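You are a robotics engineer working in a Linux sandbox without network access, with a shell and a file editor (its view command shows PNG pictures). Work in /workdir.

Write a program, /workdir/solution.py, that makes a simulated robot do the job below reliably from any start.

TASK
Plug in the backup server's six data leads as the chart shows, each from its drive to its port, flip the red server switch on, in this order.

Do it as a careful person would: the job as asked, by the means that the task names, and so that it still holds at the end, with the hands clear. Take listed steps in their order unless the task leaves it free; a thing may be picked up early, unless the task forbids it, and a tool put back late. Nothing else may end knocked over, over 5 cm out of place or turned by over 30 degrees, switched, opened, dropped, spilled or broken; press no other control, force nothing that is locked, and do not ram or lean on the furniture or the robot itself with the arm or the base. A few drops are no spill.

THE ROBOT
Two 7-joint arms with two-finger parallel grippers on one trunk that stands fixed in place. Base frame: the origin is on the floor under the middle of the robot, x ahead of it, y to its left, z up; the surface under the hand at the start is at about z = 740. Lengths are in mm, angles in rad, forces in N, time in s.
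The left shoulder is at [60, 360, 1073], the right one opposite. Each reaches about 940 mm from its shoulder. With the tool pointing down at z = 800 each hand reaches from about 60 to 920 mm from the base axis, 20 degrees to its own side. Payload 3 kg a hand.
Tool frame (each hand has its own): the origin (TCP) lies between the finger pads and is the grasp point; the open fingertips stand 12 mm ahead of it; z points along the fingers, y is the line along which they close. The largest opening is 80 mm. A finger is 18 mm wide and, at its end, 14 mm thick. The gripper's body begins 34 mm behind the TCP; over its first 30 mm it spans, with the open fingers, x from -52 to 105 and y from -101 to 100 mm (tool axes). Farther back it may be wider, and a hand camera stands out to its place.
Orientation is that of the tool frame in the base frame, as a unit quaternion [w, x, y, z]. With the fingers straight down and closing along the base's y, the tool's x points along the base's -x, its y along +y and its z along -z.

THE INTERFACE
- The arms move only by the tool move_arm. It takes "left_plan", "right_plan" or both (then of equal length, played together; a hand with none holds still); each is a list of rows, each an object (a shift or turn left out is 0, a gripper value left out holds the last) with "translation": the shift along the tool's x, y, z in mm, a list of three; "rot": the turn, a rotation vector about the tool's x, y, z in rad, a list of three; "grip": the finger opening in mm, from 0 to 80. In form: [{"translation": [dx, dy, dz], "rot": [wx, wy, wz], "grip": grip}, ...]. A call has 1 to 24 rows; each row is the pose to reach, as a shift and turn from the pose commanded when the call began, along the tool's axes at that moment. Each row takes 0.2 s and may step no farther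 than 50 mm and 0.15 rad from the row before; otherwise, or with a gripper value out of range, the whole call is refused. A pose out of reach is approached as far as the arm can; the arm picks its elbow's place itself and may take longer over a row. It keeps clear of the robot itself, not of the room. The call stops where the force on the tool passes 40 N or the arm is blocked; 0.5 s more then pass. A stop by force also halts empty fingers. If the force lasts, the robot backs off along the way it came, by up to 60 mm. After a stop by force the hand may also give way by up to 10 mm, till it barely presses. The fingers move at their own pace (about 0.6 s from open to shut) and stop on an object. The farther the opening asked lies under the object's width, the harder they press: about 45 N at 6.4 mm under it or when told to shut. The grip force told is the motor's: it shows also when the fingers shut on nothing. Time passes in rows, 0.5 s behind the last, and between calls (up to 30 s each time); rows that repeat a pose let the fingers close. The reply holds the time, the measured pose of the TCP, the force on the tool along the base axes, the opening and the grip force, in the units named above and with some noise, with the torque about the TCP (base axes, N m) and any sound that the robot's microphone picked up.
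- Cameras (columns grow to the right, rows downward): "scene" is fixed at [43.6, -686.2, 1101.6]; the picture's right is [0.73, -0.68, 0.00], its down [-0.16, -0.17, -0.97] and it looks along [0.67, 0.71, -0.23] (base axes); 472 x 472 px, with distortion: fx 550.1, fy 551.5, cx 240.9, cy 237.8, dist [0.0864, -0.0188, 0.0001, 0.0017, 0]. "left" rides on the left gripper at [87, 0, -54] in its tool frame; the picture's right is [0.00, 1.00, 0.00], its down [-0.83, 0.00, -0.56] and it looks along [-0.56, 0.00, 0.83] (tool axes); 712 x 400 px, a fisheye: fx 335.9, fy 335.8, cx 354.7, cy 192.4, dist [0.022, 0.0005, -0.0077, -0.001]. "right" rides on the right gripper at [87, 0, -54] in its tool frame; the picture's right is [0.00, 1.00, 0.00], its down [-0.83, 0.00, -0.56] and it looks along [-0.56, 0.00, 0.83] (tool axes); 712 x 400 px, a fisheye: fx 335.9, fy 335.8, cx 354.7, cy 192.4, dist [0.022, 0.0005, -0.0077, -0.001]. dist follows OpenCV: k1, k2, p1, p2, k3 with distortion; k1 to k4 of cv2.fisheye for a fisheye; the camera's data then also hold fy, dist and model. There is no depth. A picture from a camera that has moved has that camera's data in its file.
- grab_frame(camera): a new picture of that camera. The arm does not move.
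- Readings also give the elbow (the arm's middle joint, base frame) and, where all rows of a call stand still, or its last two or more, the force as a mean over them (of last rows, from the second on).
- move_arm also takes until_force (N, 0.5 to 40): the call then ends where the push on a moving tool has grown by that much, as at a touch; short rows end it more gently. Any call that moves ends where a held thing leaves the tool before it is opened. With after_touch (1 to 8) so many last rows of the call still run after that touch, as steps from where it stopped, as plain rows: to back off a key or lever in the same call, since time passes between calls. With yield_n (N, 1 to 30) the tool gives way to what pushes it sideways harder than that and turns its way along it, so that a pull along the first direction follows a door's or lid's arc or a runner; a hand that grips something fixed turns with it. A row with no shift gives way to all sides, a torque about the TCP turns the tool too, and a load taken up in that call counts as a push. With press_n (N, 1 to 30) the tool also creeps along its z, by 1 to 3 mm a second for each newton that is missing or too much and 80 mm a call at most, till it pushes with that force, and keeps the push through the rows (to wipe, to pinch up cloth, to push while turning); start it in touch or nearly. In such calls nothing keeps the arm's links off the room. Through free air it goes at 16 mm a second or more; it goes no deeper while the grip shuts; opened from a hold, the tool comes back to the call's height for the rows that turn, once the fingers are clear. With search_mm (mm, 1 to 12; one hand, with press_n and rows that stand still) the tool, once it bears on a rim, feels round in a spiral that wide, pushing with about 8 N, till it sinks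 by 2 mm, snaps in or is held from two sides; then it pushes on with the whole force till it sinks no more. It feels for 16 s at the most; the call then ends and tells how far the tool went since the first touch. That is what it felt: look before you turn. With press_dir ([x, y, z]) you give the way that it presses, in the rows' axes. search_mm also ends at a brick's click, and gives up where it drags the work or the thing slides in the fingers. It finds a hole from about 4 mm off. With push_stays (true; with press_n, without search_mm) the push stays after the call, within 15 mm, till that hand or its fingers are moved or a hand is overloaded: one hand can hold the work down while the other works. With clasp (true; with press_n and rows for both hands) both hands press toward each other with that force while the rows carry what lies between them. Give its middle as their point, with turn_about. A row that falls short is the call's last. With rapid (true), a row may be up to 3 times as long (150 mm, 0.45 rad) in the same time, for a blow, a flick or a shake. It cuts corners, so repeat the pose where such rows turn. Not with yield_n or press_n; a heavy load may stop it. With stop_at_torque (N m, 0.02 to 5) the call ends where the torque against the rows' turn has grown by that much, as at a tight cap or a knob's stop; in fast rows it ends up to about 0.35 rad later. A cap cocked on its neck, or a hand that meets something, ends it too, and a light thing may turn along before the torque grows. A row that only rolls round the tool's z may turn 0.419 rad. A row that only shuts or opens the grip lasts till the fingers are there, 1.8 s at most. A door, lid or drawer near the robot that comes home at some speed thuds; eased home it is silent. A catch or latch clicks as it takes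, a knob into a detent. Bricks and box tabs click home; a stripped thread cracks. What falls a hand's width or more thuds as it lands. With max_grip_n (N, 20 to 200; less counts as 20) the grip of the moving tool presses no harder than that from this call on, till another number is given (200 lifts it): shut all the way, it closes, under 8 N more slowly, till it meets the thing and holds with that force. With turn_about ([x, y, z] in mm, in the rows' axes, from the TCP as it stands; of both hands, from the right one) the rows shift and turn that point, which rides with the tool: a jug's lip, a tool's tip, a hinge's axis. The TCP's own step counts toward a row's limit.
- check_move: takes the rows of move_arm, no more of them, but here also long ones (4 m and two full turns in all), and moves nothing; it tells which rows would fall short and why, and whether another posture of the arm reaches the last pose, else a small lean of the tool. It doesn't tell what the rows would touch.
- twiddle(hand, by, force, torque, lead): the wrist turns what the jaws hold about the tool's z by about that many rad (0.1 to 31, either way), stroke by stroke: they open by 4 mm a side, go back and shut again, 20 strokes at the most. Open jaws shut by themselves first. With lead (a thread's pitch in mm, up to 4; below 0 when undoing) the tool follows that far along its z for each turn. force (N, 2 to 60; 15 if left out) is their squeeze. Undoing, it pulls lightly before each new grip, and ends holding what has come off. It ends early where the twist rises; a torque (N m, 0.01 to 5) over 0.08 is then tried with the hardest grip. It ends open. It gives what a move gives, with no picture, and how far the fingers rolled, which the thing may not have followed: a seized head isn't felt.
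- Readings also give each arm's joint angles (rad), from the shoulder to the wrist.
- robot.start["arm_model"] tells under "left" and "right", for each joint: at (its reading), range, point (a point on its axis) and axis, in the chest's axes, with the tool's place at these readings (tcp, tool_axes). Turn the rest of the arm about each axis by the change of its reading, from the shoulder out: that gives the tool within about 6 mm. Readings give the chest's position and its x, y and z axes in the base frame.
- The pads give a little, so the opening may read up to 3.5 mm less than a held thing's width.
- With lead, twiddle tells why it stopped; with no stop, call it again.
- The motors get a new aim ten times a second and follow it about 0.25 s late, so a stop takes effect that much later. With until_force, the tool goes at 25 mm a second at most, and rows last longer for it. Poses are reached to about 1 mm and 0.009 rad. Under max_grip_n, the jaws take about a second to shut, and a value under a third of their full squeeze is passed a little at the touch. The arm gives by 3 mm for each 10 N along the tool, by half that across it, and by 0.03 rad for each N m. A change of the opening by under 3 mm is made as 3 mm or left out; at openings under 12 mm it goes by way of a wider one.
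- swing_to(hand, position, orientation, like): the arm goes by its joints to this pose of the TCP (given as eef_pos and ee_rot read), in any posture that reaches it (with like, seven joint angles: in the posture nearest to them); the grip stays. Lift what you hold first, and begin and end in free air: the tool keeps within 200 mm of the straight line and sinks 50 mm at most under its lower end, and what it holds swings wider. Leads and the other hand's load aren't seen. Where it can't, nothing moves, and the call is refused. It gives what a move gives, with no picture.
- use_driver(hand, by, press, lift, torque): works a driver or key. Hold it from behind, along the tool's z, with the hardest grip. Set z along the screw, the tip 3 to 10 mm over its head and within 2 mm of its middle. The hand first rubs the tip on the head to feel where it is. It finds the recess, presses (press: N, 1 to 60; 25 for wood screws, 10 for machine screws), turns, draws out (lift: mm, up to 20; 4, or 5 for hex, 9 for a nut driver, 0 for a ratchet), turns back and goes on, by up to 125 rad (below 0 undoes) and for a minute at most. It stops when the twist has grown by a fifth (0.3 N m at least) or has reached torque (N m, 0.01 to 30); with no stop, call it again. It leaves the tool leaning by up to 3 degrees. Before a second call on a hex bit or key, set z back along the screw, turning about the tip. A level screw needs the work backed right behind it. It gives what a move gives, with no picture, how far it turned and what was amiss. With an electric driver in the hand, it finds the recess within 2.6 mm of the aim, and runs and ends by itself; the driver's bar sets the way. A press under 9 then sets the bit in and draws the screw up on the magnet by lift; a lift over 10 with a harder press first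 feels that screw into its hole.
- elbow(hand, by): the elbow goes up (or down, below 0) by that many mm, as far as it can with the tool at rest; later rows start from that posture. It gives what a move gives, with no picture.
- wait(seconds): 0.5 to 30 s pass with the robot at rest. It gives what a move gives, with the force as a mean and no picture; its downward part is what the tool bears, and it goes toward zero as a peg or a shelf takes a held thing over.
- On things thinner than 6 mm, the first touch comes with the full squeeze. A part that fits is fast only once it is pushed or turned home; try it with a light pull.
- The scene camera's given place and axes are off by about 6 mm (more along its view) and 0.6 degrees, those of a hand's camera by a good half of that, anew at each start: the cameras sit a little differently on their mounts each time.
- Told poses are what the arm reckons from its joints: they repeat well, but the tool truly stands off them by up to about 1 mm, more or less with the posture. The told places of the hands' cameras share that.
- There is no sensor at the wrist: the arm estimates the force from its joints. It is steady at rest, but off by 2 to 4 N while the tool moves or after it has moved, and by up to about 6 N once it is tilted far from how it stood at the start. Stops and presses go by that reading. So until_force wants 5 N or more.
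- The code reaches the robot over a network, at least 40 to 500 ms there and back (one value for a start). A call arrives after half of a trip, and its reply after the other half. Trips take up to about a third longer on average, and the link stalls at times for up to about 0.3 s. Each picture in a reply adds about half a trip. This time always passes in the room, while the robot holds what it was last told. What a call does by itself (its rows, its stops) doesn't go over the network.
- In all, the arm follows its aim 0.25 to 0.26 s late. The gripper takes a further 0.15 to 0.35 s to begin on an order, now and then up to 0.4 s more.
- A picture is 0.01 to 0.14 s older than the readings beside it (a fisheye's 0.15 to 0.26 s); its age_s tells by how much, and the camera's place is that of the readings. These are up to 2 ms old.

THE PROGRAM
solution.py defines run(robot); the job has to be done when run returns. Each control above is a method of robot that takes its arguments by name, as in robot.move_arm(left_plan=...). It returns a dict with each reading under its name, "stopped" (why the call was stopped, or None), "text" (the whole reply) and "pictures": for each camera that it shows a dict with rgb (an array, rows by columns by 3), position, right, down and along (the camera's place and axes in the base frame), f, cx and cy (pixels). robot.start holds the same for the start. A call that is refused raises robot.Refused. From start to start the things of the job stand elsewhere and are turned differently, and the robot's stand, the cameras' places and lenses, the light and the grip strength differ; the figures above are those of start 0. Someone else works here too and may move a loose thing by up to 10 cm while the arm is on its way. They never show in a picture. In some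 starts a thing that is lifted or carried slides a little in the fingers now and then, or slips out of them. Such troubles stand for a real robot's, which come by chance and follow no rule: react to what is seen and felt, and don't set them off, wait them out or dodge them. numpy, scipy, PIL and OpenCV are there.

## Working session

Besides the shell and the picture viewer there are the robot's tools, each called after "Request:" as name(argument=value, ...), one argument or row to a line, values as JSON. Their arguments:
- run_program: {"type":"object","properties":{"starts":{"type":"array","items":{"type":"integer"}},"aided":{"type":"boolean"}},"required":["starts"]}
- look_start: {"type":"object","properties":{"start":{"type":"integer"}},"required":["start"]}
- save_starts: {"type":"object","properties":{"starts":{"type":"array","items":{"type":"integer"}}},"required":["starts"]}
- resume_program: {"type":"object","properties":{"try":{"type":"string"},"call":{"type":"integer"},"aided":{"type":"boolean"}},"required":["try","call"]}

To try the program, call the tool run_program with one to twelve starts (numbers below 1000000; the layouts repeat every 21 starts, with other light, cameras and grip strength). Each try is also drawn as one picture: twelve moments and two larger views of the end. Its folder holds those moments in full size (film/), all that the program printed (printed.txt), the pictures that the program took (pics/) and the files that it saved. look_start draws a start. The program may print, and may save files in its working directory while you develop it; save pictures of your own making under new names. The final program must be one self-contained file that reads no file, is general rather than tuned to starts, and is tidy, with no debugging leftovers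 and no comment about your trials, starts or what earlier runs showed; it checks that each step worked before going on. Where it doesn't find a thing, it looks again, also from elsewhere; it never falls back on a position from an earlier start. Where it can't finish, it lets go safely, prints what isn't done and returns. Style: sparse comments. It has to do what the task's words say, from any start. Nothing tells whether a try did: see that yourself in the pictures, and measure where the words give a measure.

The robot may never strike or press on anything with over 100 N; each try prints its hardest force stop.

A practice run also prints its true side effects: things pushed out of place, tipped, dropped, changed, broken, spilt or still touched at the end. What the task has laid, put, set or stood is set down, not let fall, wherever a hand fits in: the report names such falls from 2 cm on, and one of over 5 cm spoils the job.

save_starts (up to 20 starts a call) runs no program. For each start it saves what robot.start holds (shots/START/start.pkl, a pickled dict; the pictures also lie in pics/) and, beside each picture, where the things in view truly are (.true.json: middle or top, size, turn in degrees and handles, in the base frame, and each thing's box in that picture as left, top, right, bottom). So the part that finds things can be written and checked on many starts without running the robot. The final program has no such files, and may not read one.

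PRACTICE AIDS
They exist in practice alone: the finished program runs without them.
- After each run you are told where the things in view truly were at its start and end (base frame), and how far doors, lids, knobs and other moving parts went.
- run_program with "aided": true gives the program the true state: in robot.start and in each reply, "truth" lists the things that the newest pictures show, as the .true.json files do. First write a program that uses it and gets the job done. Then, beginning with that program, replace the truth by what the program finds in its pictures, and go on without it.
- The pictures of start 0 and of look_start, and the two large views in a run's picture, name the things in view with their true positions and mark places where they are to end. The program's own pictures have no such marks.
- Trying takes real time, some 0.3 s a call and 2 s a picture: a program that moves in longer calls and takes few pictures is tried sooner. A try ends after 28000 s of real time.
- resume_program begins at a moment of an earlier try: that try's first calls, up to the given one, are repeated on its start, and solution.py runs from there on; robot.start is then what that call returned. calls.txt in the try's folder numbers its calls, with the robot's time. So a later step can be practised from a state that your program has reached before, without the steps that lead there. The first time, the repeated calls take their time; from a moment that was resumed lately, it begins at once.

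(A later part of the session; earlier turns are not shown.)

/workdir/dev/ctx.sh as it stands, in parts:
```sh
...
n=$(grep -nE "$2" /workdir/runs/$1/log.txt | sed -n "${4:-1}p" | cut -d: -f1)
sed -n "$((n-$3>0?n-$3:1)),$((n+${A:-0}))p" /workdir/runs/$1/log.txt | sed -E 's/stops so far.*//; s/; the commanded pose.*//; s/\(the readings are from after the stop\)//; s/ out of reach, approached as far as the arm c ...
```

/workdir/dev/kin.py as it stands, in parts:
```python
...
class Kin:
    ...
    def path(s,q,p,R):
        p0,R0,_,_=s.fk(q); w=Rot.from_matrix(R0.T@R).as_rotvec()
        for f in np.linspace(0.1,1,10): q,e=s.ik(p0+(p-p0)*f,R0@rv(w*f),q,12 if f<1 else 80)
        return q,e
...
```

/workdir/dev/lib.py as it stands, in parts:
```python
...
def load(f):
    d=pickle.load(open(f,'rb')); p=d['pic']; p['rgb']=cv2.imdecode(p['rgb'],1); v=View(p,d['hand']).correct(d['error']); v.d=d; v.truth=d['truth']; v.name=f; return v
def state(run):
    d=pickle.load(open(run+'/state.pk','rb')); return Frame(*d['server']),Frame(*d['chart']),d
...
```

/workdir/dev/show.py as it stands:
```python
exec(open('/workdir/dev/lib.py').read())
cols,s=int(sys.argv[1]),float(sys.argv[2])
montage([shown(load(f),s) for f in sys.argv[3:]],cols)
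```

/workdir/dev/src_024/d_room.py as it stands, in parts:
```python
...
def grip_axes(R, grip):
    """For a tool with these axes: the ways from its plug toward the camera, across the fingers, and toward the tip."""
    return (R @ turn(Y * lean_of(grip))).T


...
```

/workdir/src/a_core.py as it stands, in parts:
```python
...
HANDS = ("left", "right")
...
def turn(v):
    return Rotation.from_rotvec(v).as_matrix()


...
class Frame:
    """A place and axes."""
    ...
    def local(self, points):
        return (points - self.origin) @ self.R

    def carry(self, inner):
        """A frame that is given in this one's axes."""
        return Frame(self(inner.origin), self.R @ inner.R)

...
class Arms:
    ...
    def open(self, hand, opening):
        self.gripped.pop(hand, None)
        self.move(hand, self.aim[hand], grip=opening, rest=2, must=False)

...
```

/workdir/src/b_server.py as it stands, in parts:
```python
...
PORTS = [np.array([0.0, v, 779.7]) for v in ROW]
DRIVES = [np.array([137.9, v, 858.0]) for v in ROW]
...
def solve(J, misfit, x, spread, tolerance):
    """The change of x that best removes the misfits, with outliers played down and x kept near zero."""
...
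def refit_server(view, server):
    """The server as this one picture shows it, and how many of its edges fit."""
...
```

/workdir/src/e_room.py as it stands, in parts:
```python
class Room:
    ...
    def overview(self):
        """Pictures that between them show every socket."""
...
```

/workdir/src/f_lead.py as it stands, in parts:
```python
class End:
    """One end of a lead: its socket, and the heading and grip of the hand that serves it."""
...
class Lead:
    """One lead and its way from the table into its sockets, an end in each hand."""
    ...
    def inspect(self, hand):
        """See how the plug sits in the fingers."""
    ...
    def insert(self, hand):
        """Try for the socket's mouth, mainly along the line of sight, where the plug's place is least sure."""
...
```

```bash
cd /workdir; cat dev/tr.py dev/t6.py; cat > dev/t13.py <<'E'
import sys; sys.path.insert(0,'dev')
from lib import *
run=sys.argv[1]; server,chart,d=state(run)
print('err',{h:d['error'][h].round(3).tolist() for h in HANDS})
for n in sys.argv[2:]:
    f=glob.glob(f'{run}/{int(n):03d}*.pk')[0]; v=load(f); h=v.hand
    tool=Frame(*v.d['poses'][h]); est=tool.carry(Frame(*v.d['held'][h]))
    ts=[t for t in v.truth if t['name']==v.d['colour']+' plug']
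    print(f.split('/')[-1], 'est',server.local(est.origin).round(1),[(server.local(np.array(t['centre'])).round(1).tolist(),t['yaw'],t['tilt']) for t in ts], 'true in tool',[tool.local(np.array(t['centre'])).round(1).tolist() for t in ts if np.linalg.norm(t['centre']-tool.origin)<30])
E
python3 dev/t13.py runs/026_start6 36 37 69 70 90 91 92 93 94 95 96 97 98 118 119 120 121 146 147 170; python3 - <<'E'
import sys; sys.path.insert(0,'/workdir/dev')
from lib import *
run='/workdir/runs/026_start6'; server,chart,d=state(run)
for f in sorted(glob.glob(run+'/*overview.pk'))[:6]:
    v=load(f)
    print([(t['name'][:2],server.local(np.array(t['centre'])).round(1).tolist()) for t in v.truth if 'plug' in t['name']])
E
```

```text
exec(open('/workdir/dev/lib.py').read())
for f in sys.argv[1:]:
    d=pickle.load(open(f,'rb')); ts=sorted([t for t in d['truth'] if t['name']==d['colour']+' plug'],key=lambda t:t['centre'][2])
    print(f.split('/')[-1][:-3],round(d['time'],1),[(t['centre'],t['yaw'],t['tilt']) for t in ts])
exec(open('/workdir/dev/lib.py').read())
for run in sys.argv[1:]:
    server,chart,st=state(run); print(run, server.origin, server.yaw/DEG)
    fs=sorted(glob.glob(run+'/*.pk')); fs=[f for f in fs if 'state' not in f]
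    for f,g in zip(fs,fs[1:]):
        if 'leave' not in g: continue
        d=pickle.load(open(g,'rb')); e=pickle.load(open(f,'rb')); h=d['hand']; c=d['colour']
        row=[r for r in st['rows'] if r[0]==c][0]; isd=(h=='left')==(row[1]<3)
        sock=DRIVES[row[1]] if isd else PORTS[row[2]]
        held=Frame(*d['held'][h]); tool=Frame(*e['poses'][h]); plug=tool.carry(held); ax=grip_axes(tool.R,held)
        ts=[t for t in e['truth'] if t['name']==c+' plug']; us=[t for t in d['truth'] if t['name']==c+' plug']
        if not ts or not us: print(c,'no truth'); continue
        t=min(ts,key=lambda t:np.linalg.norm(t['centre']-plug.origin)); u=min(us,key=lambda t:np.linalg.norm(t['centre']-server(sock)))
        print(f"{c:7s}{h[0]} {'D' if isd else 'P'} w{e['widths'][h]} inhand err(near,y,axis)",(ax@(plug(0.5*Z)-t['centre'])).round(1),' socket err',(ax@(server(sock+12.5*Z)-u['centre'])).round(1),'off',(grip_axes(np.eye(3),held)@held.origin).round(1),'tilt',t['tilt'])
err {'left': [-1.405, -0.506, -11.637, 0.004, -0.0, -0.002], 'right': [2.32, -1.435, 2.278, -0.004, -0.003, 0.001]}
036r_ginspect.pk est [ -0.4  99.9 820.9] [([138.1, 20.2, 869.9], -173.0, 0), ([3.9, 98.5, 819.9], -173.0, 1)] true in tool [[-1.4, -2.6, 14.4]]
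037r_ginspect.pk est [ -0.6 100.5 820.7] [([138.1, 20.2, 869.9], -173.0, 0), ([3.0, 99.6, 819.9], -174.0, 0)] true in tool [[-1.4, -2.1, 14.3]]
069r_yinspect.pk est [ -0.3 -20.7 820.7] [([138.5, 60.4, 869.9], -174.0, 0), ([1.6, -22.0, 819.9], -174.0, 1)] true in tool [[-2.9, -2.6, 13.7]]
070r_yinspect.pk est [  0.6 -19.6 821.2] [([138.5, 60.4, 869.9], -175.0, 0), ([1.7, -21.0, 819.9], -174.0, 2)] true in tool [[-2.3, -2.7, 13.7]]
090r_yinspect.pk est [  0.8 -20.2 820.9] [([138.6, 61.4, 869.9], -174.0, 1), ([1.7, -21.0, 819.9], -173.0, 2)] true in tool [[1.4, -2.0, 11.3]]
091r_yinspect.pk est [ -1.  -19.8 821.2] [([138.5, 60.4, 869.9], -174.0, 1), ([-0.3, -20.8, 819.9], -174.0, 3)] true in tool [[1.1, -2.2, 11.4]]
092r_yinspect.pk est [  0.6 -20.4 820.7] [([138.5, 60.4, 869.9], -174.0, 0), ([0.7, -20.9, 819.9], -174.0, 3)] true in tool [[1.5, -1.7, 10.6]]
093r_yinspect.pk est [  0.1 -19.6 820.4] [([138.5, 60.4, 869.9], -174.0, 0), ([0.7, -20.9, 818.9], -174.0, 3)] true in tool [[1.4, -2.4, 11.5]]
094r_yinspect.pk est [ -0.4 -19.6 821.5] [([138.5, 60.4, 869.9], -174.0, 0), ([-0.3, -20.8, 819.9], -174.0, 3)] true in tool [[1.7, -2.4, 11.3]]
095r_yinspect.pk est [ -0.1 -19.  821.7] [([138.5, 60.4, 869.9], -174.0, 1), ([0.8, -19.9, 820.9], -174.0, 3)] true in tool [[1.0, -2.1, 11.2]]
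096r_yinspect.pk est [  0.4 -19.8 821.4] [([138.5, 60.4, 869.9], -174.0, 1), ([0.7, -20.9, 819.9], -174.0, 2)] true in tool [[1.9, -2.4, 11.1]]
097r_yinspect.pk est [ -0.1 -20.2 821. ] [([138.5, 60.4, 869.9], -174.0, 1), ([0.7, -20.9, 819.9], -174.0, 3)] true in tool [[1.0, -1.9, 11.2]]
098r_yinspect.pk est [ -0.5 -19.8 820.9] [([138.5, 60.4, 869.9], -175.0, 1), ([0.7, -20.9, 819.9], -174.0, 3)] true in tool [[0.8, -2.4, 11.2]]
118r_yinspect.pk est [ -0.3 -19.9 820.9] [([137.5, 60.5, 869.9], -174.0, 1), ([2.7, -21.1, 819.9], -174.0, 1)] true in tool [[2.0, -2.4, 9.0]]
119r_yinspect.pk est [ -0.8 -20.  822. ] [([137.5, 60.5, 869.9], -174.0, 1), ([2.5, -23.1, 826.9], -174.0, 6)] true in tool [[0.5, -2.2, 9.0]]
120r_yinspect.pk est [ -0.3 -19.7 821.4] [([137.5, 60.5, 869.9], -174.0, 1), ([2.7, -21.1, 820.9], -174.0, 6)] true in tool [[0.5, -2.5, 8.5]]
121r_yinspect.pk est [  0.5 -19.2 820.7] [([137.5, 60.5, 869.9], -174.0, 1), ([4.8, -20.3, 819.9], -174.0, 5)] true in tool [[0.1, -2.4, 8.8]]
146r_rinspect.pk est [ -1.   60.7 821.1] [([137.9, 100.7, 869.9], -173.0, 2), ([0.6, 59.6, 819.9], -174.0, 1)] true in tool [[-1.1, -2.4, 13.2]]
147r_rinspect.pk est [ -0.5  60.4 820.7] [([137.9, 100.7, 869.9], -173.0, 1), ([0.6, 59.6, 818.9], -174.0, 2)] true in tool [[-1.0, -2.1, 13.3]]
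170l_binspect.pk est [  2.2 -98.4 822.1] [([137.6, -20.0, 869.9], 6.0, 2), ([1.1, -98.4, 821.9], 6.0, 1)] true in tool [[2.8, -0.2, 8.6]]
[('re', [137.9, 100.7, 869.9]), ('re', [-1.3, 60.8, 791.9]), ('ye', [138.5, 60.4, 869.9]), ('ye', [0.9, -18.9, 791.9]), ('gr', [138.1, 20.2, 869.9]), ('gr', [0.0, 99.9, 791.9]), ('bl', [137.6, -20.0, 869.9]), ('bl', [0.0, -99.3, 791.9]), ('wh', [138.3, -59.3, 869.9]), ('wh', [-0.8, 20.5, 791.9])]
[('re', [137.9, 100.7, 869.9]), ('re', [-1.3, 60.8, 791.9]), ('ye', [138.5, 60.4, 869.9]), ('ye', [0.9, -18.9, 791.9]), ('gr', [138.1, 20.2, 869.9]), ('gr', [0.0, 99.9, 791.9]), ('bl', [137.6, -20.0, 869.9]), ('bl', [0.0, -99.3, 791.9]), ('wh', [138.3, -59.3, 869.9]), ('wh', [-0.8, 20.5, 791.9])]
[('re', [137.9, 100.7, 869.9]), ('re', [-1.3, 60.8, 791.9]), ('ye', [138.5, 60.4, 869.9]), ('ye', [0.9, -18.9, 791.9]), ('gr', [138.1, 20.2, 869.9]), ('gr', [0.0, 99.9, 791.9]), ('bl', [137.6, -20.0, 869.9]), ('bl', [0.0, -99.3, 791.9]), ('wh', [138.3, -59.3, 869.9]), ('wh', [-0.8, 20.5, 791.9])]
[('re', [137.9, 100.7, 869.9]), ('re', [-1.3, 60.8, 791.9]), ('ye', [138.5, 60.4, 869.9]), ('ye', [0.9, -18.9, 791.9]), ('gr', [138.1, 20.2, 869.9]), ('gr', [0.0, 99.9, 791.9]), ('bl', [137.6, -20.0, 869.9]), ('bl', [0.0, -99.3, 791.9]), ('wh', [138.3, -59.3, 869.9]), ('wh', [-0.8, 20.5, 791.9])]
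[('re', [137.9, 100.7, 869.9]), ('re', [-1.3, 60.8, 791.9]), ('ye', [138.5, 60.4, 869.9]), ('ye', [0.9, -18.9, 791.9]), ('gr', [138.1, 20.2, 869.9]), ('gr', [0.0, 99.9, 791.9]), ('bl', [137.6, -20.0, 869.9]), ('bl', [0.0, -99.3, 791.9]), ('wh', [138.3, -59.3, 869.9]), ('wh', [-0.8, 20.5, 791.9])]
[('re', [137.9, 100.7, 869.9]), ('re', [-1.3, 60.8, 791.9]), ('ye', [138.5, 60.4, 869.9]), ('ye', [0.9, -18.9, 791.9]), ('gr', [138.1, 20.2, 869.9]), ('gr', [0.0, 99.9, 791.9]), ('bl', [137.6, -20.0, 869.9]), ('bl', [0.0, -99.3, 791.9]), ('wh', [138.3, -59.3, 869.9]), ('wh', [-0.8, 20.5, 791.9])]
```

```bash
cd /workdir; sed -n 60,140p src/b_server.py; python3 dev/show.py 2 1 runs/026_start6/093r*.pk runs/026_start6/089l*.pk runs/026_start6/121r*.pk runs/026_start6/170l*.pk
```

```text
def server_terms(view, image, server, reach):
    found = [find_edges(view, image, server, LABEL_EDGES, reach)]
    if reach < 4:
        found.append(find_edges(view, image, server, RIM_EDGES, reach, ridge=True))
    return edge_terms(view, server, *map(np.concatenate, zip(*found)))


def spot_server(views):
    """The server's rough place, by its green board and row of white labels."""
    corner, size, pitch = np.array([1000.0, 560.0, 768.0]), (374, 280), 3.0
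    cols, rows = np.meshgrid(np.arange(-60, 61), np.arange(-45, 46))
    best = 0.0, None
    for view in views:
        rgb = view.rgb.astype(np.float32)
        green = np.clip(((rgb[..., 1] - rgb[..., [0, 2]].max(2)) / (rgb[..., 1] + 10) - 0.08) * 8, 0, 1)
        maps = [view.flat(corner, -pitch * Y, -pitch * X, size, m) for m in (green, whiteness(view) / 16)]
        for yaw in np.arange(-30, 31, 3) * DEG:
            u, v, _ = np.moveaxis(np.stack([-pitch * rows, -pitch * cols, 0 * rows], -1) @ turn(Z * yaw), -1, 0)
            board = (abs(u - 4) < 50) & (abs(v) < 130)
            ring = (abs(u - 4) < 66) & (abs(v) < 146) & ~board
            strip = (abs(u + 29) < 12) & (abs(v) < 130)
            label = strip & (abs(wrap(v - 20, 40)) < 11)
            board &= ~label
            scores = [cv2.filter2D(m, -1, (a / a.sum() - b / b.sum()).astype(np.float32))
                      for m, a, b in ((maps[0], board, ring | label), (maps[1], label, strip & ~label))]
            score = np.minimum(scores[0], 0.5) * np.maximum(scores[1], 0) * (scores[0] > 0)
            row, col = np.unravel_index(score.argmax(), score.shape)
            if score[row, col] > best[0]:
                best = score[row, col], Frame((corner - pitch * (row * X + col * Y)) * [1, 1, 0], turn(Z * yaw))
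    return best[1] if best[0] > 0.03 else None


def align_server(views, server, span=15):
    """Shift and turn the server's frame till its labels lie on those in the pictures."""
    points, inward = LABEL_EDGES[:2]
    grid = np.arange(-span, span + 1, 2.5)
    shifts = np.array([[a, b, 0] for a in grid for b in grid])
    images = [whiteness(view) for view in views]
    best = -np.inf, server
    for spin in np.arange(-4.5, 5, 1.5) * DEG:
        frame = server.nudged(0, Z * spin)
        score = sum(sign * sample(image, view.project(frame(points + sign * 2.5 * inward)[::2] + shifts[:, None])).sum(1)
                    for view, image in zip(views, images) for sign in (1, -1))
        if score.max() > best[0]:
            best = score.max(), frame.nudged(shifts[score.argmax()], 0 * Z)
    return best[1]


def calibrate(views, server):
    """Fit the server's place and how both cameras sit on their hands; also tells the share of edges that fit."""
    images = [whiteness(view) for view in views]
    spread = np.r_[30, 30, 2, 1e-4, 1e-4, 0.1, [2.5, 2.5, 4.5, 0.006, 0.006, 0.006] * 2,
                   [0.5, 0.5, 0.5, 0.002, 0.002, 0.002] * len(views)]
    x = np.zeros(len(spread))
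    for reach in (12, 9, 7, 5, 3.5, 3, 2.5, 2, 2):
        frame = server.nudged(x[:3], x[3:6])
        slopes, misfits = [], []
        for i, (view, image) in enumerate(zip(views, images)):
            mount, own = 6 + 6 * HANDS.index(view.hand) + np.arange(6), 18 + 6 * i + np.arange(6)
            misfit, by_frame, by_camera = server_terms(view.correct(x[mount] + x[own]), image, frame, reach)
            J = np.zeros((len(misfit), len(x)))
            J[:, :6], J[:, mount], J[:, own] = by_frame, by_camera, by_camera
            slopes.append(J)
            misfits.append(misfit)
        x = x + solve(np.vstack(slopes), np.concatenate(misfits), x, spread, reach / 4)
    share = min((abs(m) < 1).sum() for m in misfits) / LABEL_EDGES.shape[1]
    return server.nudged(x[:3], x[3:6]), {"left": x[6:12], "right": x[12:18]}, share


def solve(J, misfit, x, spread, tolerance):
    """The change of x that best removes the misfits, with outliers played down and x kept near zero."""
    J, change = J * spread, np.zeros(len(x))
    for scale in (3 * tolerance, 1.5 * tolerance, tolerance):
        weight = 1 / (1 + ((misfit + J @ change) / scale) ** 2)
        change = -np.linalg.solve(J.T @ (J * weight[:, None]) + np.eye(len(x)), J.T @ (weight * misfit) + x / spread)
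    return change * spread


def refit_server(view, server):
```

View /workdir/v/a.png

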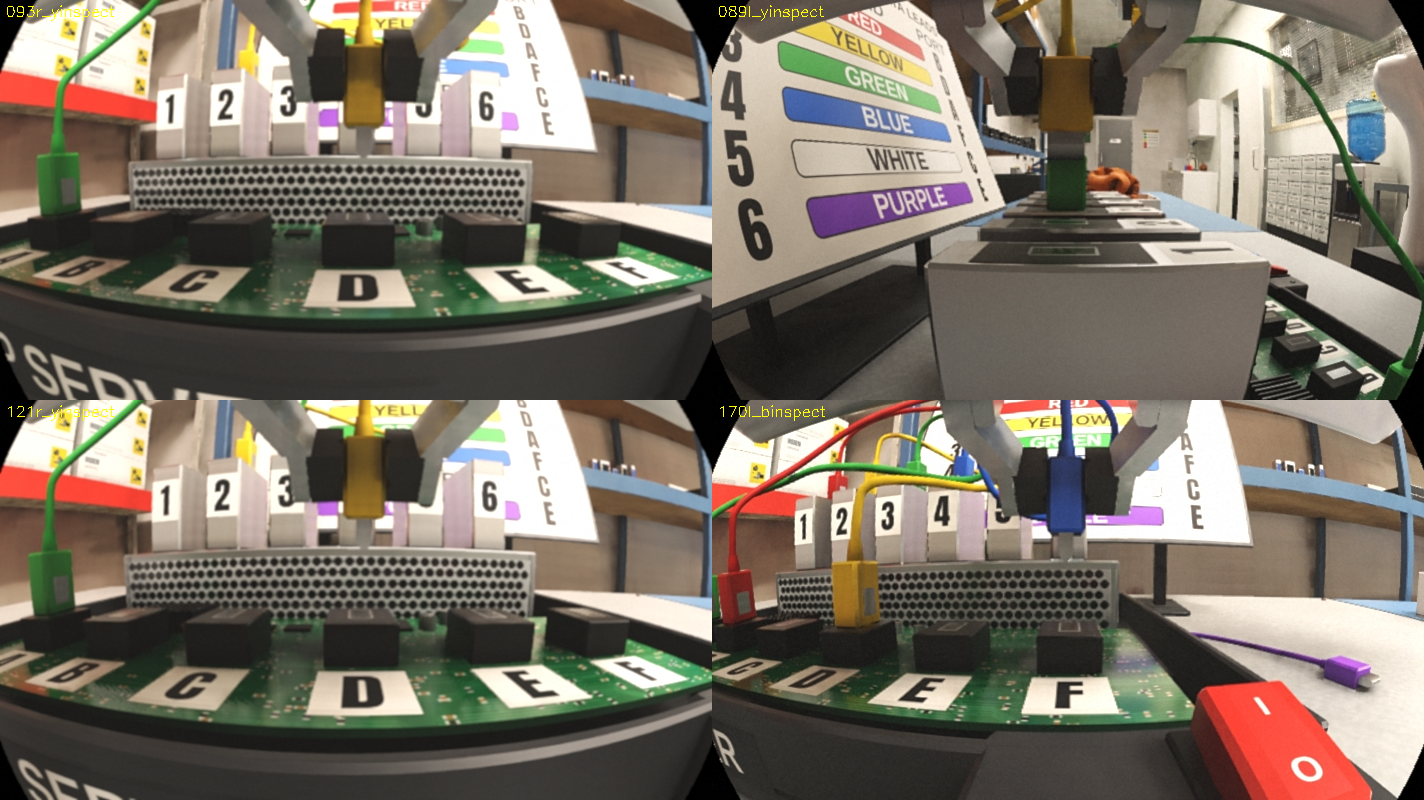

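```bash
cd /workdir; sed -n 140,217p src/b_server.py; cat dev/t10.py | head -20; python3 - <<'E'
import json,glob
print(glob.glob('/workdir/runs/026_start6/*')[-12:])
E
ls runs/026_start6 | grep -v pk; cat runs/026_start6/printed.txt | tail -30 | cut -c1-250
```

```text
def refit_server(view, server):
    """The server as this one picture shows it, and how many of its edges fit."""
    image, x = whiteness(view), np.zeros(6)
    spread = np.array([1.5, 1.5, 1.0, 0.003, 0.003, 0.005])
    start = Frame(server(60, 0, 810), server.R)
    for reach in (7, 5, 3, 2.5, 2):
        moved = start.nudged(x[:3], x[3:])
        frame = Frame(moved(-60, 0, -810), moved.R)
        misfit, J, _ = server_terms(view, image, frame, reach)
        J[:, 3:] += np.cross(frame.origin - moved.origin, J[:, :3])
        x = x + solve(J, misfit, x, spread, reach / 4)
    return frame, int((abs(misfit) < 1).sum())


def chart_frame(x, y, yaw):
    """The chart's axes: into the board, to the left and up along it, from the middle of its last row."""
    return Frame([x, y, TABLE + 111], turn(Z * yaw) @ turn(Y * CHART_LEAN))


BAR_EDGES = outlines([(row * Z, 12.5 * Z, 113.3 * Y) for row in CHART_ROWS], 8) * np.array([1, -1, 1, 1])[:, None, None]


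def find_chart(view, server):
    """The chart's frame by its six bars, or None."""
    image = whiteness(view)
    rgb = cv2.GaussianBlur(view.rgb, (0, 0), 1.2).astype(np.float32)
    tint = (rgb.max(2) - rgb.min(2)) / (rgb.max(2) + 20)
    bars = np.array([[0, v, row] for row in CHART_ROWS for v in (-100, -70, 70, 100)])
    gaps = np.array([[0, v, row + up] for row in CHART_ROWS for v, up in ((-85, 18.5), (85, -18.5), (-124, 0), (124, 0))])
    places = server(np.array([[u, v, 0] for u in range(180, 460, 6) for v in range(-360, 361, 8)]))
    best = -np.inf, None
    for yaw in np.arange(-20, 21, 5) * DEG:
        frame = chart_frame(0, 0, yaw)
        on, off = (view.project(frame(p) + places[:, None]) for p in (bars, gaps))
        score = (sample(tint, on) - sample(tint, off) + sample(image, off) / 32).mean(1)
        if score.max() > best[0]:
            best = score.max(), frame.nudged(places[score.argmax()], 0 * Z)
    x, spread = np.zeros(6), np.array([20, 20, 2, 1e-3, 0.01, 0.1])
    for reach in (6, 5, 4, 3, 2, 2):
        chart = best[1].nudged(x[:3], x[3:])
        misfit, J, _ = edge_terms(view, chart, *find_edges(view, image, chart, BAR_EDGES, reach))
        x = x + solve(J, misfit, x, spread, reach / 4)
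    return chart if (abs(misfit) < 1).sum() > 90 else None


def glyph(view, frame, middle, up, left):
    """A printed sign, cut to its ink and scaled to a fixed size."""
    up, left = frame.R @ up, frame.R @ left
    patch = view.flat(frame(middle) + up + left, -left / 32, -up / 32, (65, 65)).astype(np.float32).mean(2)
    dark, paper = np.percentile(patch, [3, 80])
    ink = np.clip((paper - patch) / max(paper - dark, 1), 0, 1)
    _, parts, stats, _ = cv2.connectedComponentsWithStats((ink > 0.5).astype(np.uint8))
    if len(stats) < 2:
        return np.zeros(24 * 16)
    x, y, w, h = stats[1 + stats[1:, 4].argmax(), :4]
    ink = cv2.GaussianBlur(cv2.resize(ink[y:y + h, x:x + w], (16, 24), interpolation=cv2.INTER_AREA), (0, 0), 1)
    return unit((ink - ink.mean()).ravel())


def read_chart(view, chart, label_views, server):
    """The chart's rows as (colour, drive, port), by matching its signs with the labels; None if unclear."""
    columns = []
    for v, labels in ((151.5, FRONT_LABELS), (-151.0, PORT_LABELS)):
        signs = np.array([glyph(view, chart, np.array([0, v, row]), 17.5 * Z, 17.5 * Y) for row in CHART_ROWS])
        likeness = np.max([signs @ np.array([glyph(seen, server, m, 0.88 * up, 0.8 * left) for m, up, left in labels]).T
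                           for seen in label_views], 0)
        columns.append(linear_sum_assignment(-likeness)[1].tolist())
        if likeness[range(6), columns[-1]].min() < 0.5:
            return None
    maps = {colour: hue_map(view.rgb, colour) for colour in HUES}
    colours = []
    for row in CHART_ROWS:
        uv = view.project(chart(np.array([[0, v, row] for v in (-100, -85, -70, 70, 85, 100)])))
        share = {colour: sample(image, uv).mean() for colour, image in maps.items()}
        colours.append(max(share, key=share.get) if max(share.values()) > 0.4 else "white")
    return list(zip(colours, *columns)) if len(set(colours)) == 6 else None


exec(open('/workdir/dev/lib.py').read())
import collections
G=collections.defaultdict(list)
for f in sorted(glob.glob('runs/024*/*between*.pk')):
    v=load(f); c=v.d['colour']
    if c in('purple',): continue
    k=int(f.split('/')[-1][:3]); g=glob.glob(f[:f.rindex('/')]+f'/{k+1:03d}*')[0]
    if 'inspect' not in g: continue
    n=pickle.load(open(g,'rb')); h=v.hand; tool=Frame(*v.d['poses'][h]); held=Frame(*n['held'][h]); plug=tool.carry(held); wide=n['wide'][h]
    t=min([t for t in v.truth if t['name']==c+' plug'],key=lambda t:np.linalg.norm(t['centre']-plug.origin))
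    im=edge_map(v,c); ax=grip_axes(tool.R,held)
    p2=fit_plug([(v,im)],plug,[4,4,4,.02,.02,.02],(3,2,2))[0]
    print(f[5:20],c,wide,ax@(plug(0.5*Z)-t['centre']),ax@(p2(0.5*Z)-t['centre']))
    G[c=='white',wide].append(ax@(p2(0.5*Z)-t['centre']))
for k in G: print(k,np.median(G[k],0),np.std(G[k],0))
['/workdir/runs/026_start6/film.png', '/workdir/runs/026_start6/073l_yhanging.pk', '/workdir/runs/026_start6/243l_pinspect.pk', '/workdir/runs/026_start6/071l_yhanging.pk', '/workdir/runs/026_start6/193l_whanging.pk', '/workdir/runs/026_start6/177l_wsearch.pk', '/workdir/runs/026_start6/225l_pbetween_fingers.pk', '/workdir/runs/026_start6/025r_ginspect.pk', '/workdir/runs/026_start6/121r_yinspect.pk', '/workdir/runs/026_start6/156l_bhanging.pk', '/workdir/runs/026_start6/214r_ppick.pk', '/workdir/runs/026_start6/104l_yhanging.pk']
calls.txt
film
film.png
log.txt
pics
printed.txt
solution.py
313 s: the yellow plug did not go in
493 s: the yellow plug did not go in
915 s: a move ended early: stopped in row 13 (left hand): the force on the tool passed its limit at 49 N (the readings are from after the stop) (hand on the other arm); the commanded pose is now the measured one
918 s: a move ended early: stopped in row 3 (right hand): the force on the tool passed its limit at 45 N (the readings are from after the stop) (hand on the other arm); the commanded pose is now the measured one
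922 s: a move ended early: stopped in row 3 (left hand): the force on the tool passed its limit at 40 N (the readings are from after the stop) (hand on the other arm); the commanded pose is now the measured one
925 s: a move ended early: stopped in row 3 (left hand): the force on the tool passed its limit at 40 N (the readings are from after the stop) (hand on the other arm); the commanded pose is now the measured one
941 s: a move ended early: stopped in row 7 (right hand): the force on the tool passed its limit at 40 N (the readings are from after the stop) (hand on the other arm); the commanded pose is now the measured one
1271 s: a move ended early: out of reach
1274 s: a move ended early: stopped in row 4 (left hand): the force on the tool passed its limit at 40 N (the readings are from after the stop) (hand on the other arm); the commanded pose is now the measured one
1280 s: a move ended early: stopped in row 5 (left hand): the force on the tool passed its limit at 40 N (the readings are from after the stop) (hand on the other arm); the commanded pose is now the measured one
1334 s: a move ended early: stopped in row 7 (left hand): the force on the tool passed its limit at 40 N (the readings are from after the stop) (hand on the other arm); the commanded pose is now the measured one
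All six leads are plugged in, and the server is on.
```

```bash
cd /workdir; cat > dev/t14.py <<'E'
exec(open('/workdir/dev/lib.py').read())
import collections,re
def true_server(run,server):
    pts={}
    for f in sorted(glob.glob(run+'/*.pk'))[:-1]:
        if not ('search' in f or 'overview' in f): continue
        d=pickle.load(open(f,'rb'))
        for t in d['truth'] or []:
            if 'plug' not in t['name']: continue
            c=server.local(np.array(t['centre'],float))
            for k,s in enumerate(PORTS+DRIVES):
                if np.linalg.norm(c-s-12*Z)<3: pts[k]=c-s
    S=np.array([(PORTS+DRIVES)[k] for k in pts]); D=np.array(list(pts.values()))
    A=np.vstack([np.c_[np.ones(len(S)),0*S[:,0],-S[:,1]],np.c_[0*S[:,0],np.ones(len(S)),S[:,0]]]); 
    x=np.linalg.solve(A.T@A+np.diag([0,0,2e4]),A.T@np.r_[D[:,0],D[:,1]])
    return Frame(server(x[0],x[1],0),server.R@turn(Z*x[2])),x,len(S)
if __name__=='__main__':
  G=collections.defaultdict(list)
  for run in sys.argv[1:]:
    server,chart,st=state(run); true,x,n=true_server(run,server); print(run,x.round(3),n)
    log=open(run+'/log.txt').read(); cnt=collections.Counter()
    for f in sorted(glob.glob(run+'/*inspect.pk')):
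        d=pickle.load(open(f,'rb')); h=d['hand']; c=d['colour']; tool=Frame(*d['poses'][h])
        if tool.origin[2]>930 or 'held' not in d: continue
        row=[r for r in st['rows'] if r[0]==c][0]; isd=(h=='left')==(row[1]<3); sock=DRIVES[row[1]] if isd else PORTS[row[2]]
        ts=[t for t in d['truth'] if t['name']==c+' plug' and np.linalg.norm(t['centre']-tool.origin)<25]
        if not ts or np.linalg.norm((tool.origin-server(sock))[:2])>25: continue
        cnt[c,h]+=1
        if cnt[c,h]>2: continue
        v=load(f); lead=Lead.__new__(Lead); lead.colour=c; lead.held={h:Frame(*d['held'][h])}
        class A:
            look=lambda s,hand:v
            tool_of=lambda s,view:tool
        lead.arms=A(); e=End(server,sock); e.wide=d['wide'][h]; lead.ends={h:e}; lead.inspect(h)
        plug=tool.carry(lead.held[h]); ax=grip_axes(tool.R,lead.held[h])[:2]
        t=np.array(ts[0]['centre'],float); truth=ax@(t-true(sock)); a=ax@(plug(0.5*Z)-server(sock)); fr,n=refit_server(v,server); b=ax@(plug(0.5*Z)-fr(sock))
        print(f"  {f.split('/')[-1][:6]} {'D' if isd else 'P'} wide{int(e.wide)} err global {(a-truth).round(1)} refit {(b-truth).round(1)} n{n} dz{(fr(sock)-server(sock))[2]:.1f}")
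        G[isd,e.wide].append(np.r_[a-truth,b-truth])
  for k in G: print(k,len(G[k]),np.mean(G[k],0),np.std(G[k],0))
E
python3 dev/t14.py runs/026_start{6,1,2,12,9} runs/024_start{0,17,8} 2>&1 | tail -120
```

```text
runs/026_start6 [-0.02  0.5   0.  ] 10
  035l_g D wide1 err global [-0.  -0.8] refit [-0.2  0. ] n25 dz0.4
  036r_g P wide0 err global [3.5 2.2] refit [ 3.2 -0.1] n82 dz0.3
  037r_g P wide0 err global [2.8 1.5] refit [ 2.6 -0.6] n86 dz-0.1
  068l_y D wide1 err global [-0.6 -0.6] refit [-0.2 -0.3] n56 dz0.2
  069r_y P wide0 err global [1.6 2. ] refit [ 1.5 -0.2] n79 dz0.3
  070r_y P wide0 err global [0.3 2. ] refit [ 0.2 -0.3] n84 dz0.3
  089l_y D wide1 err global [-1.  -0.5] refit [-0.5 -0.1] n56 dz0.4
  145l_r D wide1 err global [ 0.8 -1. ] refit [ 1.5 -0.4] n57 dz0.0
  146r_r P wide0 err global [0.6 1.5] refit [ 0.5 -0.6] n70 dz0.3
  147r_r P wide0 err global [0.9 1.4] refit [ 0.8 -0.7] n64 dz0.1
  169r_b D wide1 err global [-1.   0.1] refit [0.8 4.4] n17 dz-0.9
  170l_b P wide0 err global [-1.   0.1] refit [-0.7 -0.3] n93 dz0.2
  204r_w D wide1 err global [0.6 0.5] refit [-0.4 -0.1] n29 dz-0.0
  205l_w P wide0 err global [-0.4 -0.1] refit [-0.2 -0.3] n75 dz0.1
runs/026_start1 [ 0.29 -0.41  0.  ] 8
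  034l_g D wide1 err global [-0.5  0.6] refit [1.2 1.3] n20 dz-0.8
  035l_g D wide1 err global [-0.4  0.8] refit [0.3 0.7] n8 dz0.3
  040r_g P wide0 err global [-0.6  0.2] refit [-1.2  0.3] n95 dz-0.3
  062l_y D wide1 err global [3.2 0.8] refit [ 3.3 -0.1] n52 dz-0.3
  063l_y D wide1 err global [1.1 0.6] refit [0.8 0.1] n43 dz0.4
  064r_y P wide0 err global [ 0.1 -0.2] refit [-0.6 -0.1] n102 dz-0.2
  086l_r D wide1 err global [-1.1  0.6] refit [-0.8  0.2] n44 dz-0.3
  087r_r P wide0 err global [-0.2  0.3] refit [-1.1  0.1] n101 dz0.1
  109r_b D wide1 err global [0.2 1.2] refit [1.2 3.2] n15 dz-0.3
  110l_b P wide0 err global [-1.5 -0.3] refit [-0.7 -0.6] n92 dz-0.3
runs/026_start2 [-0.93 -0.47  0.  ] 8
  037l_g D wide1 err global [-1.   0.4] refit [-2.  -0.3] n24 dz1.3
  038r_g P wide0 err global [-0.9  1. ] refit [-0.8  0.1] n87 dz0.6
  073l_y D wide1 err global [-0.7  0.5] refit [ 0.7 -0. ] n59 dz1.1
  074r_y P wide0 err global [1.1 0.2] refit [0.5 0.5] n103 dz-1.2
  096l_y D wide1 err global [0.1 1.2] refit [1.4 0.8] n58 dz0.5
  097r_y P wide0 err global [ 0.8 -0.1] refit [ 0.3 -0.9] n101 dz0.5
  142l_r D wide1 err global [-0.4  0.2] refit [ 1.3 -0.3] n57 dz0.0
  143r_r P wide0 err global [-0.3  1.2] refit [-0.5  0.3] n108 dz0.3
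  237r_w D wide1 err global [ 1.7 -0.1] refit [ 2.4 -0.6] n49 dz0.2
  238r_w D wide1 err global [ 2.1 -0.3] refit [ 2.7 -0.6] n40 dz0.2
  239l_w P wide0 err global [ 1.  -0.6] refit [ 1.  -0.1] n100 dz0.4
runs/026_start12 [-0.19 -0.07  0.  ] 6
  034l_g D wide0 err global [-1.7 -0.2] refit [-1.5 -0.1] n46 dz-0.1
  035l_g D wide0 err global [-1.8 -0.2] refit [-1.8 -0. ] n43 dz-0.0
  037r_g P wide0 err global [1.6 0.1] refit [ 1.7 -0.4] n80 dz-0.3
  062l_y D wide0 err global [-1.2  0.3] refit [-0.7  0.3] n41 dz-0.4
  063r_y P wide0 err global [2.8 0.3] refit [ 2.8 -0.3] n105 dz-0.3
  064r_y P wide0 err global [1.7 0.1] refit [ 1.4 -0.1] n99 dz-0.3
  087l_r D wide0 err global [-1.4  0.1] refit [-1.1  0. ] n41 dz-0.1
  088r_r P wide0 err global [-0.   0.3] refit [-0.3 -0.2] n82 dz-0.2
  113r_b D wide1 err global [0.4 0.1] refit [-1.1 -0.7] n22 dz0.2
  114r_b D wide1 err global [-0.1 -0.1] refit [-1.1 -0.7] n30 dz0.1
  132l_b P wide0 err global [ 0.4 -0.4] refit [ 3.6 -2.2] n18 dz-3.3
  133l_b P wide0 err global [-0.7 -0.3] refit [ 2.  -2.8] n17 dz-2.5
  170r_w D wide1 err global [ 1.1 -0.1] refit [1.5 0.9] n14 dz-0.2
  171r_w D wide1 err global [ 0.9 -0.2] refit [1.2 0.4] n24 dz0.0
runs/026_start9 [ 2.18 -0.19  0.  ] 4
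  117r_b D wide1 err global [ 1.2 -1.5] refit [ 2.1 -2. ] n18 dz-0.5
  118r_b D wide1 err global [ 0.9 -1.1] refit [-0.9 -0.8] n30 dz0.4
  124l_b P wide0 err global [-4.4  0.1] refit [-1.9  0.7] n78 dz0.3
  125l_b P wide0 err global [-5.  0.] refit [-2.3  0.8] n60 dz0.2
  156r_w D wide1 err global [ 2.  -1.5] refit [ 1.5 -1. ] n90 dz-0.6
  157r_w D wide1 err global [ 2.1 -1.4] refit [ 1.5 -1.1] n90 dz-0.5
  163l_w P wide0 err global [-2.1 -0.6] refit [-0.4 -0. ] n81 dz0.2
runs/024_start0 [ 0.31  0.08 -0.  ] 10
  055l_g D wide1 err global [-2.7  0.2] refit [-3.6 -0.4] n16 dz0.3
  057r_g P wide0 err global [-1.6  0.9] refit [-2.1  0.3] n71 dz-1.0
  058r_g P wide0 err global [-0.8  0.3] refit [-0.8  0.1] n71 dz-0.0
  097l_y D wide1 err global [-2.4  1.1] refit [-1.7  0.3] n45 dz-0.3
  099r_y P wide0 err global [0.2 0.4] refit [-0.6 -0.4] n77 dz0.1
  125l_r D wide1 err global [-3.3  0.5] refit [-2.9  0.3] n44 dz-0.3
  127r_r P wide0 err global [-2.1  0.9] refit [-2.6  0.3] n77 dz0.3
  151r_b D wide1 err global [-2.2 -0.1] refit [-3.4 -2.8] n21 dz1.2
  153l_b P wide0 err global [-3.   0.2] refit [-3.1  0.3] n50 dz-0.6
  198r_w D wide1 err global [-1.   0.7] refit [-0.6  0.7] n38 dz0.0
  200l_w P wide0 err global [-0.3 -0.4] refit [-0.3 -0.1] n73 dz-0.6
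runs/024_start17 [-0.21  0.34 -0.  ] 10
  039l_g D wide1 err global [-0.3 -0.1] refit [-2.2 -0.9] n13 dz0.4
  041r_g P wide0 err global [-1.   0.2] refit [-1.5  0. ] n84 dz0.1
  067l_y D wide1 err global [-0.4  0. ] refit [-0.1 -0.4] n47 dz-0.3
  069r_y P wide0 err global [-0.9  0.9] refit [-1.4  0.4] n105 dz-0.1
  100l_r D wide1 err global [-0.9 -0.5] refit [-0.7 -1.4] n57 dz-0.4
  102r_r P wide0 err global [1.  0.1] refit [ 0.7 -0.1] n89 dz-0.2
  126r_b D wide1 err global [-3.2 -0.4] refit [ 0.7 -3. ] n28 dz-1.3
  128l_b P wide0 err global [-0.6  0.5] refit [0.4 0.8] n86 dz-0.1
  161r_w D wide1 err global [0.1 0.9] refit [ 0.4 -0.2] n55 dz-0.2
  163l_w P wide0 err global [-3.9  0.3] refit [-3.1  0.6] n101 dz-0.1
runs/024_start8 [-0.62 -0.09  0.  ] 10
  037l_g D wide1 err global [-1.4 -0.2] refit [-1.9  0.1] n10 dz0.5
  039r_g P wide0 err global [-0.7 -0. ] refit [-1.5  0.2] n94 dz-1.2
  091l_y D wide1 err global [-1.8  0.3] refit [-0.8 -0.7] n56 dz-0.4
  093r_y P wide0 err global [ 0.7 -0.4] refit [0.2 0.4] n109 dz-2.0
  119l_r D wide1 err global [-1.1 -0. ] refit [ 0.1 -0.7] n57 dz-0.5
  121r_r P wide0 err global [0.5 0.1] refit [-0.1  0.5] n100 dz-1.3
  150r_b D wide1 err global [-1.3 -0.3] refit [-1.9 -0.7] n18 dz0.3
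  152l_b P wide0 err global [-1.6  0.1] refit [-1.1 -0.5] n83 dz-0.6
  176r_w D wide1 err global [-5.3  0.3] refit [-4.   1.4] n44 dz-0.3
  177r_w D wide1 err global [-3.3 -0.3] refit [-2.2  0.3] n42 dz-0.3
  181l_w P wide0 err global [1.5 0.2] refit [ 2.  -0.4] n90 dz-0.7
(True, True) 42 [-0.45  0.02 -0.15 -0.12] [1.69 0.69 1.73 1.26]
(False, False) 42 [-0.25  0.38 -0.09 -0.13] [1.78 0.7  1.61 0.68]
(True, False) 4 [-1.53  0.   -1.26  0.07] [0.25 0.2  0.4  0.15]
```

```bash
cd /workdir; sed -n 300,470p runs/026_start12/log.txt | grep -vE "hanging|shares|HANG|TWIST" | sed -E 's/stops so far.*//; s/; the commanded pose.*//; s/ el\[[^]]*\] q\[[^]]*\]//; s/\(the readings are from after the stop\)//' | cut -c1-190 | sed -n '28,125p'
```

```text
 626.2 bcatch move l p[ 343   16 1255] hd-23 ln0 w11.2 F[2 1 0] 
 629.4 bcatch move l p[ 339   -9 1248] hd-0 ln0 w11.2 F[ 0  1 -1] 
 639.5 bcatch move r p[418 -46 926] hd114 ln61 w49.9 F[ 2  1 -2] 
 642.2 bcatch move r p[400  -6 934] hd116 ln62 w49.9 F[ 2  1 -2] 
   # AROUND 111 moved [2.5 1.5 0.2] d[ 0.5 -0.3 -1.4] yaw2 tilt12/13
 644.8 bcatch move r p[400  -6 934] hd116 ln62 w16.1 F[ 2  1 -2] 
   # HELD 112 right off [ 0.1 -1.6 -0.3] lean 50 w 16.1 True d[ 1.8 -2.  -1.2] yaw-0 tilt12/13
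 648.5 bto_drive move l p[ 400   67 1199] hd-90 ln0 w11.2 F[ 0  0 -2] 
 650.9 bto_drive move l p[ 400  110 1090] hd-90 ln25 w11.2 F[2 1 0] 
 650.9 bto_drive move r p[ 400 -110 1091] hd90 ln25 w16.1 F[ 1  0 -1] 
 654.1 bto_drive move l p[ 642  118 1040] hd-90 ln0 w11.2 F[ 0  0 -1] 
 654.1 bto_drive move r p[ 695  -90 1016] hd90 ln20 w16.1 F[ 0  1 -1] 
 656.9 bto_drive move r p[694 -90 907] hd85 ln50 w16.1 F[ 2  0 -2] 
   # HELD 113 right off [ 0.1 -1.  -0.3] lean 50 w 16.1 True d[-0.1 -1.  -1.4] yaw-1 tilt0/1
 659.1 binsert move r p[695 -90 889] hd85 ln50 w16.1 F[ 2  2 -1] 
 661.3 bpress move r p[695 -91 885] hd86 ln50 w16.1 F[-6 -1 25] 
   # PRESS right [] False depth 1.1
 662.5 binsert move r p[693 -91 885] hd85 ln50 w16.1 F[ 8  1 -2] 
 664.3 binsert move r p[692 -91 905] hd85 ln50 w16.1 F[ 1  2 -2] 
   # HELD 114 right off [ 0.1 -0.8 -0.5] lean 49 w 16.1 True d[ 0.2 -0.6 -0.8] yaw-1 tilt0/1
 666.6 binsert move r p[692 -94 888] hd85 ln49 w16.1 F[2 0 0] 
 668.9 bpress move r p[692 -94 886] hd86 ln50 w16.1 F[-7 -2 26] 
   # PRESS right [] False depth 0.2
 670.1 binsert move r p[688 -95 886] hd85 ln49 w16.1 F[4 0 4] 
 672.1 binsert move r p[694 -90 904] hd86 ln50 w16.1 F[ 2  1 -1] 
   # HELD 115 right off [ 0.1 -0.8 -0.5] lean 49 w 16.1 True d[ 0.1 -1.2 -0.8] yaw-0 tilt0/1
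 674.4 binsert move r p[694 -88 886] hd86 ln49 w16.1 F[ 2  2 -2] 
 676.6 bpress move r p[694 -88 886] hd86 ln50 w16.1 F[-6 -1 24] 
   # PRESS right [] False depth 0.3
 677.8 binsert move r p[691 -90 886] hd86 ln50 w16.1 F[3 0 3] 
 679.6 binsert move r p[694 -91 904] hd85 ln49 w16.1 F[ 2  1 -1] 
   # HELD 116 right off [ 0.1 -0.7 -0.5] lean 49 w 16.1 True d[ 0.2 -1.2 -0.8] yaw0 tilt0/0
 681.8 binsert move r p[693 -96 886] hd85 ln49 w16.1 F[ 1  1 -1] 
 684.0 bpress move r p[694 -96 886] hd85 ln49 w16.1 F[-5  0 24] 
   # PRESS right [] False depth 0.5
 685.3 binsert move r p[691 -96 886] hd85 ln49 w16.1 F[4 1 2] 
 687.3 binsert move r p[695 -90 905] hd85 ln49 w16.1 F[ 2  1 -2] 
   # HELD 117 right off [ 0.1 -0.6 -0.5] lean 49 w 16.1 True d[ 0.3 -0.7 -1. ] yaw0 tilt0/0
 689.5 binsert move r p[695 -86 887] hd85 ln49 w16.1 F[ 2  1 -1] 
 691.7 bpress move r p[695 -86 886] hd86 ln50 w16.1 F[-6  0 25] 
   # PRESS right [] False depth 0.3
 692.9 binsert move r p[692 -86 886] hd85 ln49 w16.1 F[4 1 2] 
 694.7 binsert move r p[694 -91 905] hd85 ln49 w16.1 F[ 2  2 -2] 
   # HELD 118 right off [ 0.1 -0.7 -0.5] lean 49 w 16.1 True d[ 0.4 -0.2 -0.8] yaw-1 tilt0/0
 696.9 binsert move r p[692 -90 886] hd85 ln49 w16.1 F[ 2  1 -1] 
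 699.3 bpress move r p[692 -90 886] hd86 ln49 w16.1 F[-6 -2 25] 
   # PRESS right [] False depth 0.3
 700.5 binsert move r p[689 -91 886] hd85 ln49 w16.1 F[4 0 2] 
 702.3 binsert move r p[694 -91 905] hd86 ln49 w16.1 F[ 1  0 -2] 
   # HELD 119 right off [ 0.1 -0.8 -0.4] lean 49 w 16.1 True d[ 0.2 -0.6 -1.1] yaw-0 tilt0/1
 704.6 binsert move r p[696 -90 887] hd86 ln49 w16.1 F[ 2  1 -2] 
 706.8 bpress move r p[696 -91 886] hd86 ln49 w16.1 F[-7  0 25] 
   # PRESS right [] False depth 0.7
 708.0 binsert move r p[693 -91 885] hd85 ln49 w16.1 F[ 8  4 -1] 
 709.8 binsert move r p[693 -92 906] hd85 ln49 w16.1 F[ 1  1 -2] 
   # HELD 120 right off [ 0.1 -1.  -0.6] lean 49 w 16.1 True d[ 0.  -0.8 -0.4] yaw-0 tilt0/1
 712.1 binsert move r p[693 -99 887] hd86 ln49 w16.1 F[ 2  1 -1] 
 714.4 bpress move r p[693 -99 886] hd86 ln49 w16.1 F[-6  0 26] 
   # PRESS right [] False depth 0.5
 715.6 binsert move r p[ 689 -100  886] hd85 ln49 w16.1 F[3 1 1] 
 717.6 binsert move r p[694 -90 905] hd86 ln49 w16.1 F[ 1  1 -2] 
   # HELD 121 right off [ 0.1 -1.1 -0.7] lean 49 w 16.1 True d[ 0.1 -1.1 -0.7] yaw-0 tilt0/1
 719.8 binsert move r p[695 -83 887] hd86 ln49 w16.1 F[ 1  1 -2] 
 722.0 bpress move r p[695 -83 886] hd86 ln49 w16.1 F[-7 -1 24] 
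   # PRESS right [] False depth 0.4
 723.3 binsert move r p[692 -84 886] hd86 ln49 w16.1 F[4 2 2] 
 725.2 binsert move r p[694 -90 905] hd86 ln49 w16.1 F[ 1  0 -1] 
   # SETBACK insert the blue plug did not go in
 726.2 bwithdraw move r p[693 -90 928] hd86 ln49 w16.1 F[ 1  2 -1] 
 729.9 blet_hang move l p[ 400  110 1090] hd-90 ln25 w11.2 F[ 1  1 -1] 
 729.9 blet_hang move r p[ 399 -110 1088] hd90 ln25 w16.1 F[ 1  0 -1] 
 732.1 blet_hang move l p[ 399   67 1250] hd-90 ln0 w11.2 F[ 2  1 -1] 
 732.1 blet_hang move r p[400   0 954] hd105 ln49 w16.1 F[ 1  1 -1] 
 733.9 blet_hang move r p[399   0 954] hd105 ln49 w50.2 F[ 1  1 -1] 
 735.7 blet_hang move r p[ 429 -130  959] hd110 ln48 w50.2 F[ 2  2 -2] 
 737.1 bcatch move r p[ 429 -200 1009] hd120 ln35 w50.2 F[ 1  0 -2] 
 748.0 bcatch move l p[ 351   18 1257] hd-23 ln0 w11.2 F[1 0 0] 
 751.2 bcatch move l p[ 347   -7 1251] hd-0 ln0 w11.2 F[0 0 0] 
 761.3 bcatch move r p[425 -43 927] hd114 ln62 w50.2 F[ 1  1 -1] 
 764.0 bcatch move r p[405  -3 936] hd112 ln61 w50.2 F[ 2  1 -2] 
   # AROUND 129 moved [1.8 0.8 0.1] d[ 0.8 -0.9 -1. ] yaw-3 tilt11/13
 766.6 bcatch move r p[405  -3 936] hd112 ln61 w16.4 F[ 2  1 -2] 
   # HELD 130 right off [ 0.1 -2.4 -0.7] lean 50 w 16.4 True d[ 0.7 -2.2 -1.3] yaw-3 tilt11/13
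 770.2 bto_drive move l p[ 399   67 1200] hd-90 ln0 w11.2 F[ 0 -1  1] 
 772.8 bto_drive move l p[ 399  110 1090] hd-90 ln25 w11.2 F[0 0 0] 
 772.8 bto_drive move r p[ 400 -111 1089] hd90 ln25 w16.4 F[0 0 0] 
 776.0 bto_drive move l p[ 643  118 1040] hd-90 ln0 w11.2 F[1 0 0] 
 776.0 bto_drive move r p[ 694  -90 1014] hd90 ln20 w16.4 F[ 1  0 -2] 
 778.8 bto_drive move r p[694 -89 905] hd85 ln50 w16.4 F[ 2  1 -1] 
   # HELD 131 right off [ 0.1 -2.1 -0.7] lean 50 w 16.4 True d[ 0.7 -1.4 -0.8] yaw-3 tilt0/1
 781.1 binsert move r p[694 -89 887] hd85 ln50 w16.4 F[ 2  1 -1] 
 783.2 bpress move r p[694 -91 881] hd85 ln50 w16.4 F[-6 -3 25] 
   # PRESS right [] False depth 5.2
 785.5 bpress move r p[694 -92 880] hd85 ln55 w16.4 F[-6 -1 30] 
   # PRESS right [-5] False depth 5.6
 787.7 bpress move r p[694 -89 877] hd85 ln46 w16.4 F[-10  -4  32] heard: snap
   # PRESS right [10] True depth 9.2
 788.8 binsert move r p[694 -89 877] hd85 ln46 w16.4 F[18  6 -1] 
```

```bash
cd /workdir; python3 dev/show.py 2 1 runs/026_start12/113r*.pk runs/026_start12/132l*.pk runs/026_start12/170r*.pk runs/026_start12/034l*.pk; python3 - <<'E'
import numpy as np
np.set_printoptions(precision=1,suppress=True,linewidth=170)
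print(np.c_[np.load('/workdir/dev/servers.npy'),np.load('/workdir/dev/charts.npy')])
E
```

```text
[[ 638.    38.     0.   891.3  202.7   -0.1]
 [ 622.    22.     6.   855.5   66.5    0. ]
 [ 614.   -72.     0.   899.7    4.6   -0. ]
 [ 620.   -88.    -2.   853.8  -99.2   -0. ]
 [ 584.   -88.   -12.   886.8 -236.4    0.1]
 [ 618.   -64.    -2.   851.  -117.8    0. ]
 [ 568.  -102.     6.   841.1 -180.9   -0. ]
 [ 616.   -54.     2.   918.5 -123.8    0. ]
 [ 488.    62.     4.   804.7  -56.7    0.2]
 [ 658.   -84.   -14.   913.7  -74.2    0. ]
 [ 620.   -92.     4.   842.3 -104.1    0.1]
 [ 512.    -8.    -4.   787.1  136.2   -0. ]
 [ 558.   -54.    -4.   780.1   23.4    0. ]
 [ 668.   -72.    -2.   896.6 -110.8   -0. ]
 [ 670.  -108.    10.   917.3 -104.7    0. ]
 [ 598.  -120.    -2.   843.4 -147.5   -0. ]
 [ 556.   -78.     4.   843.4   17.3    0.1]
 [ 618.   -58.     6.   856.3  -86.5   -0. ]
 [ 578.   -66.     2.   867.4  -92.3   -0.1]
 [ 628.   -68.    -6.   943.8 -105.    -0.1]]
```

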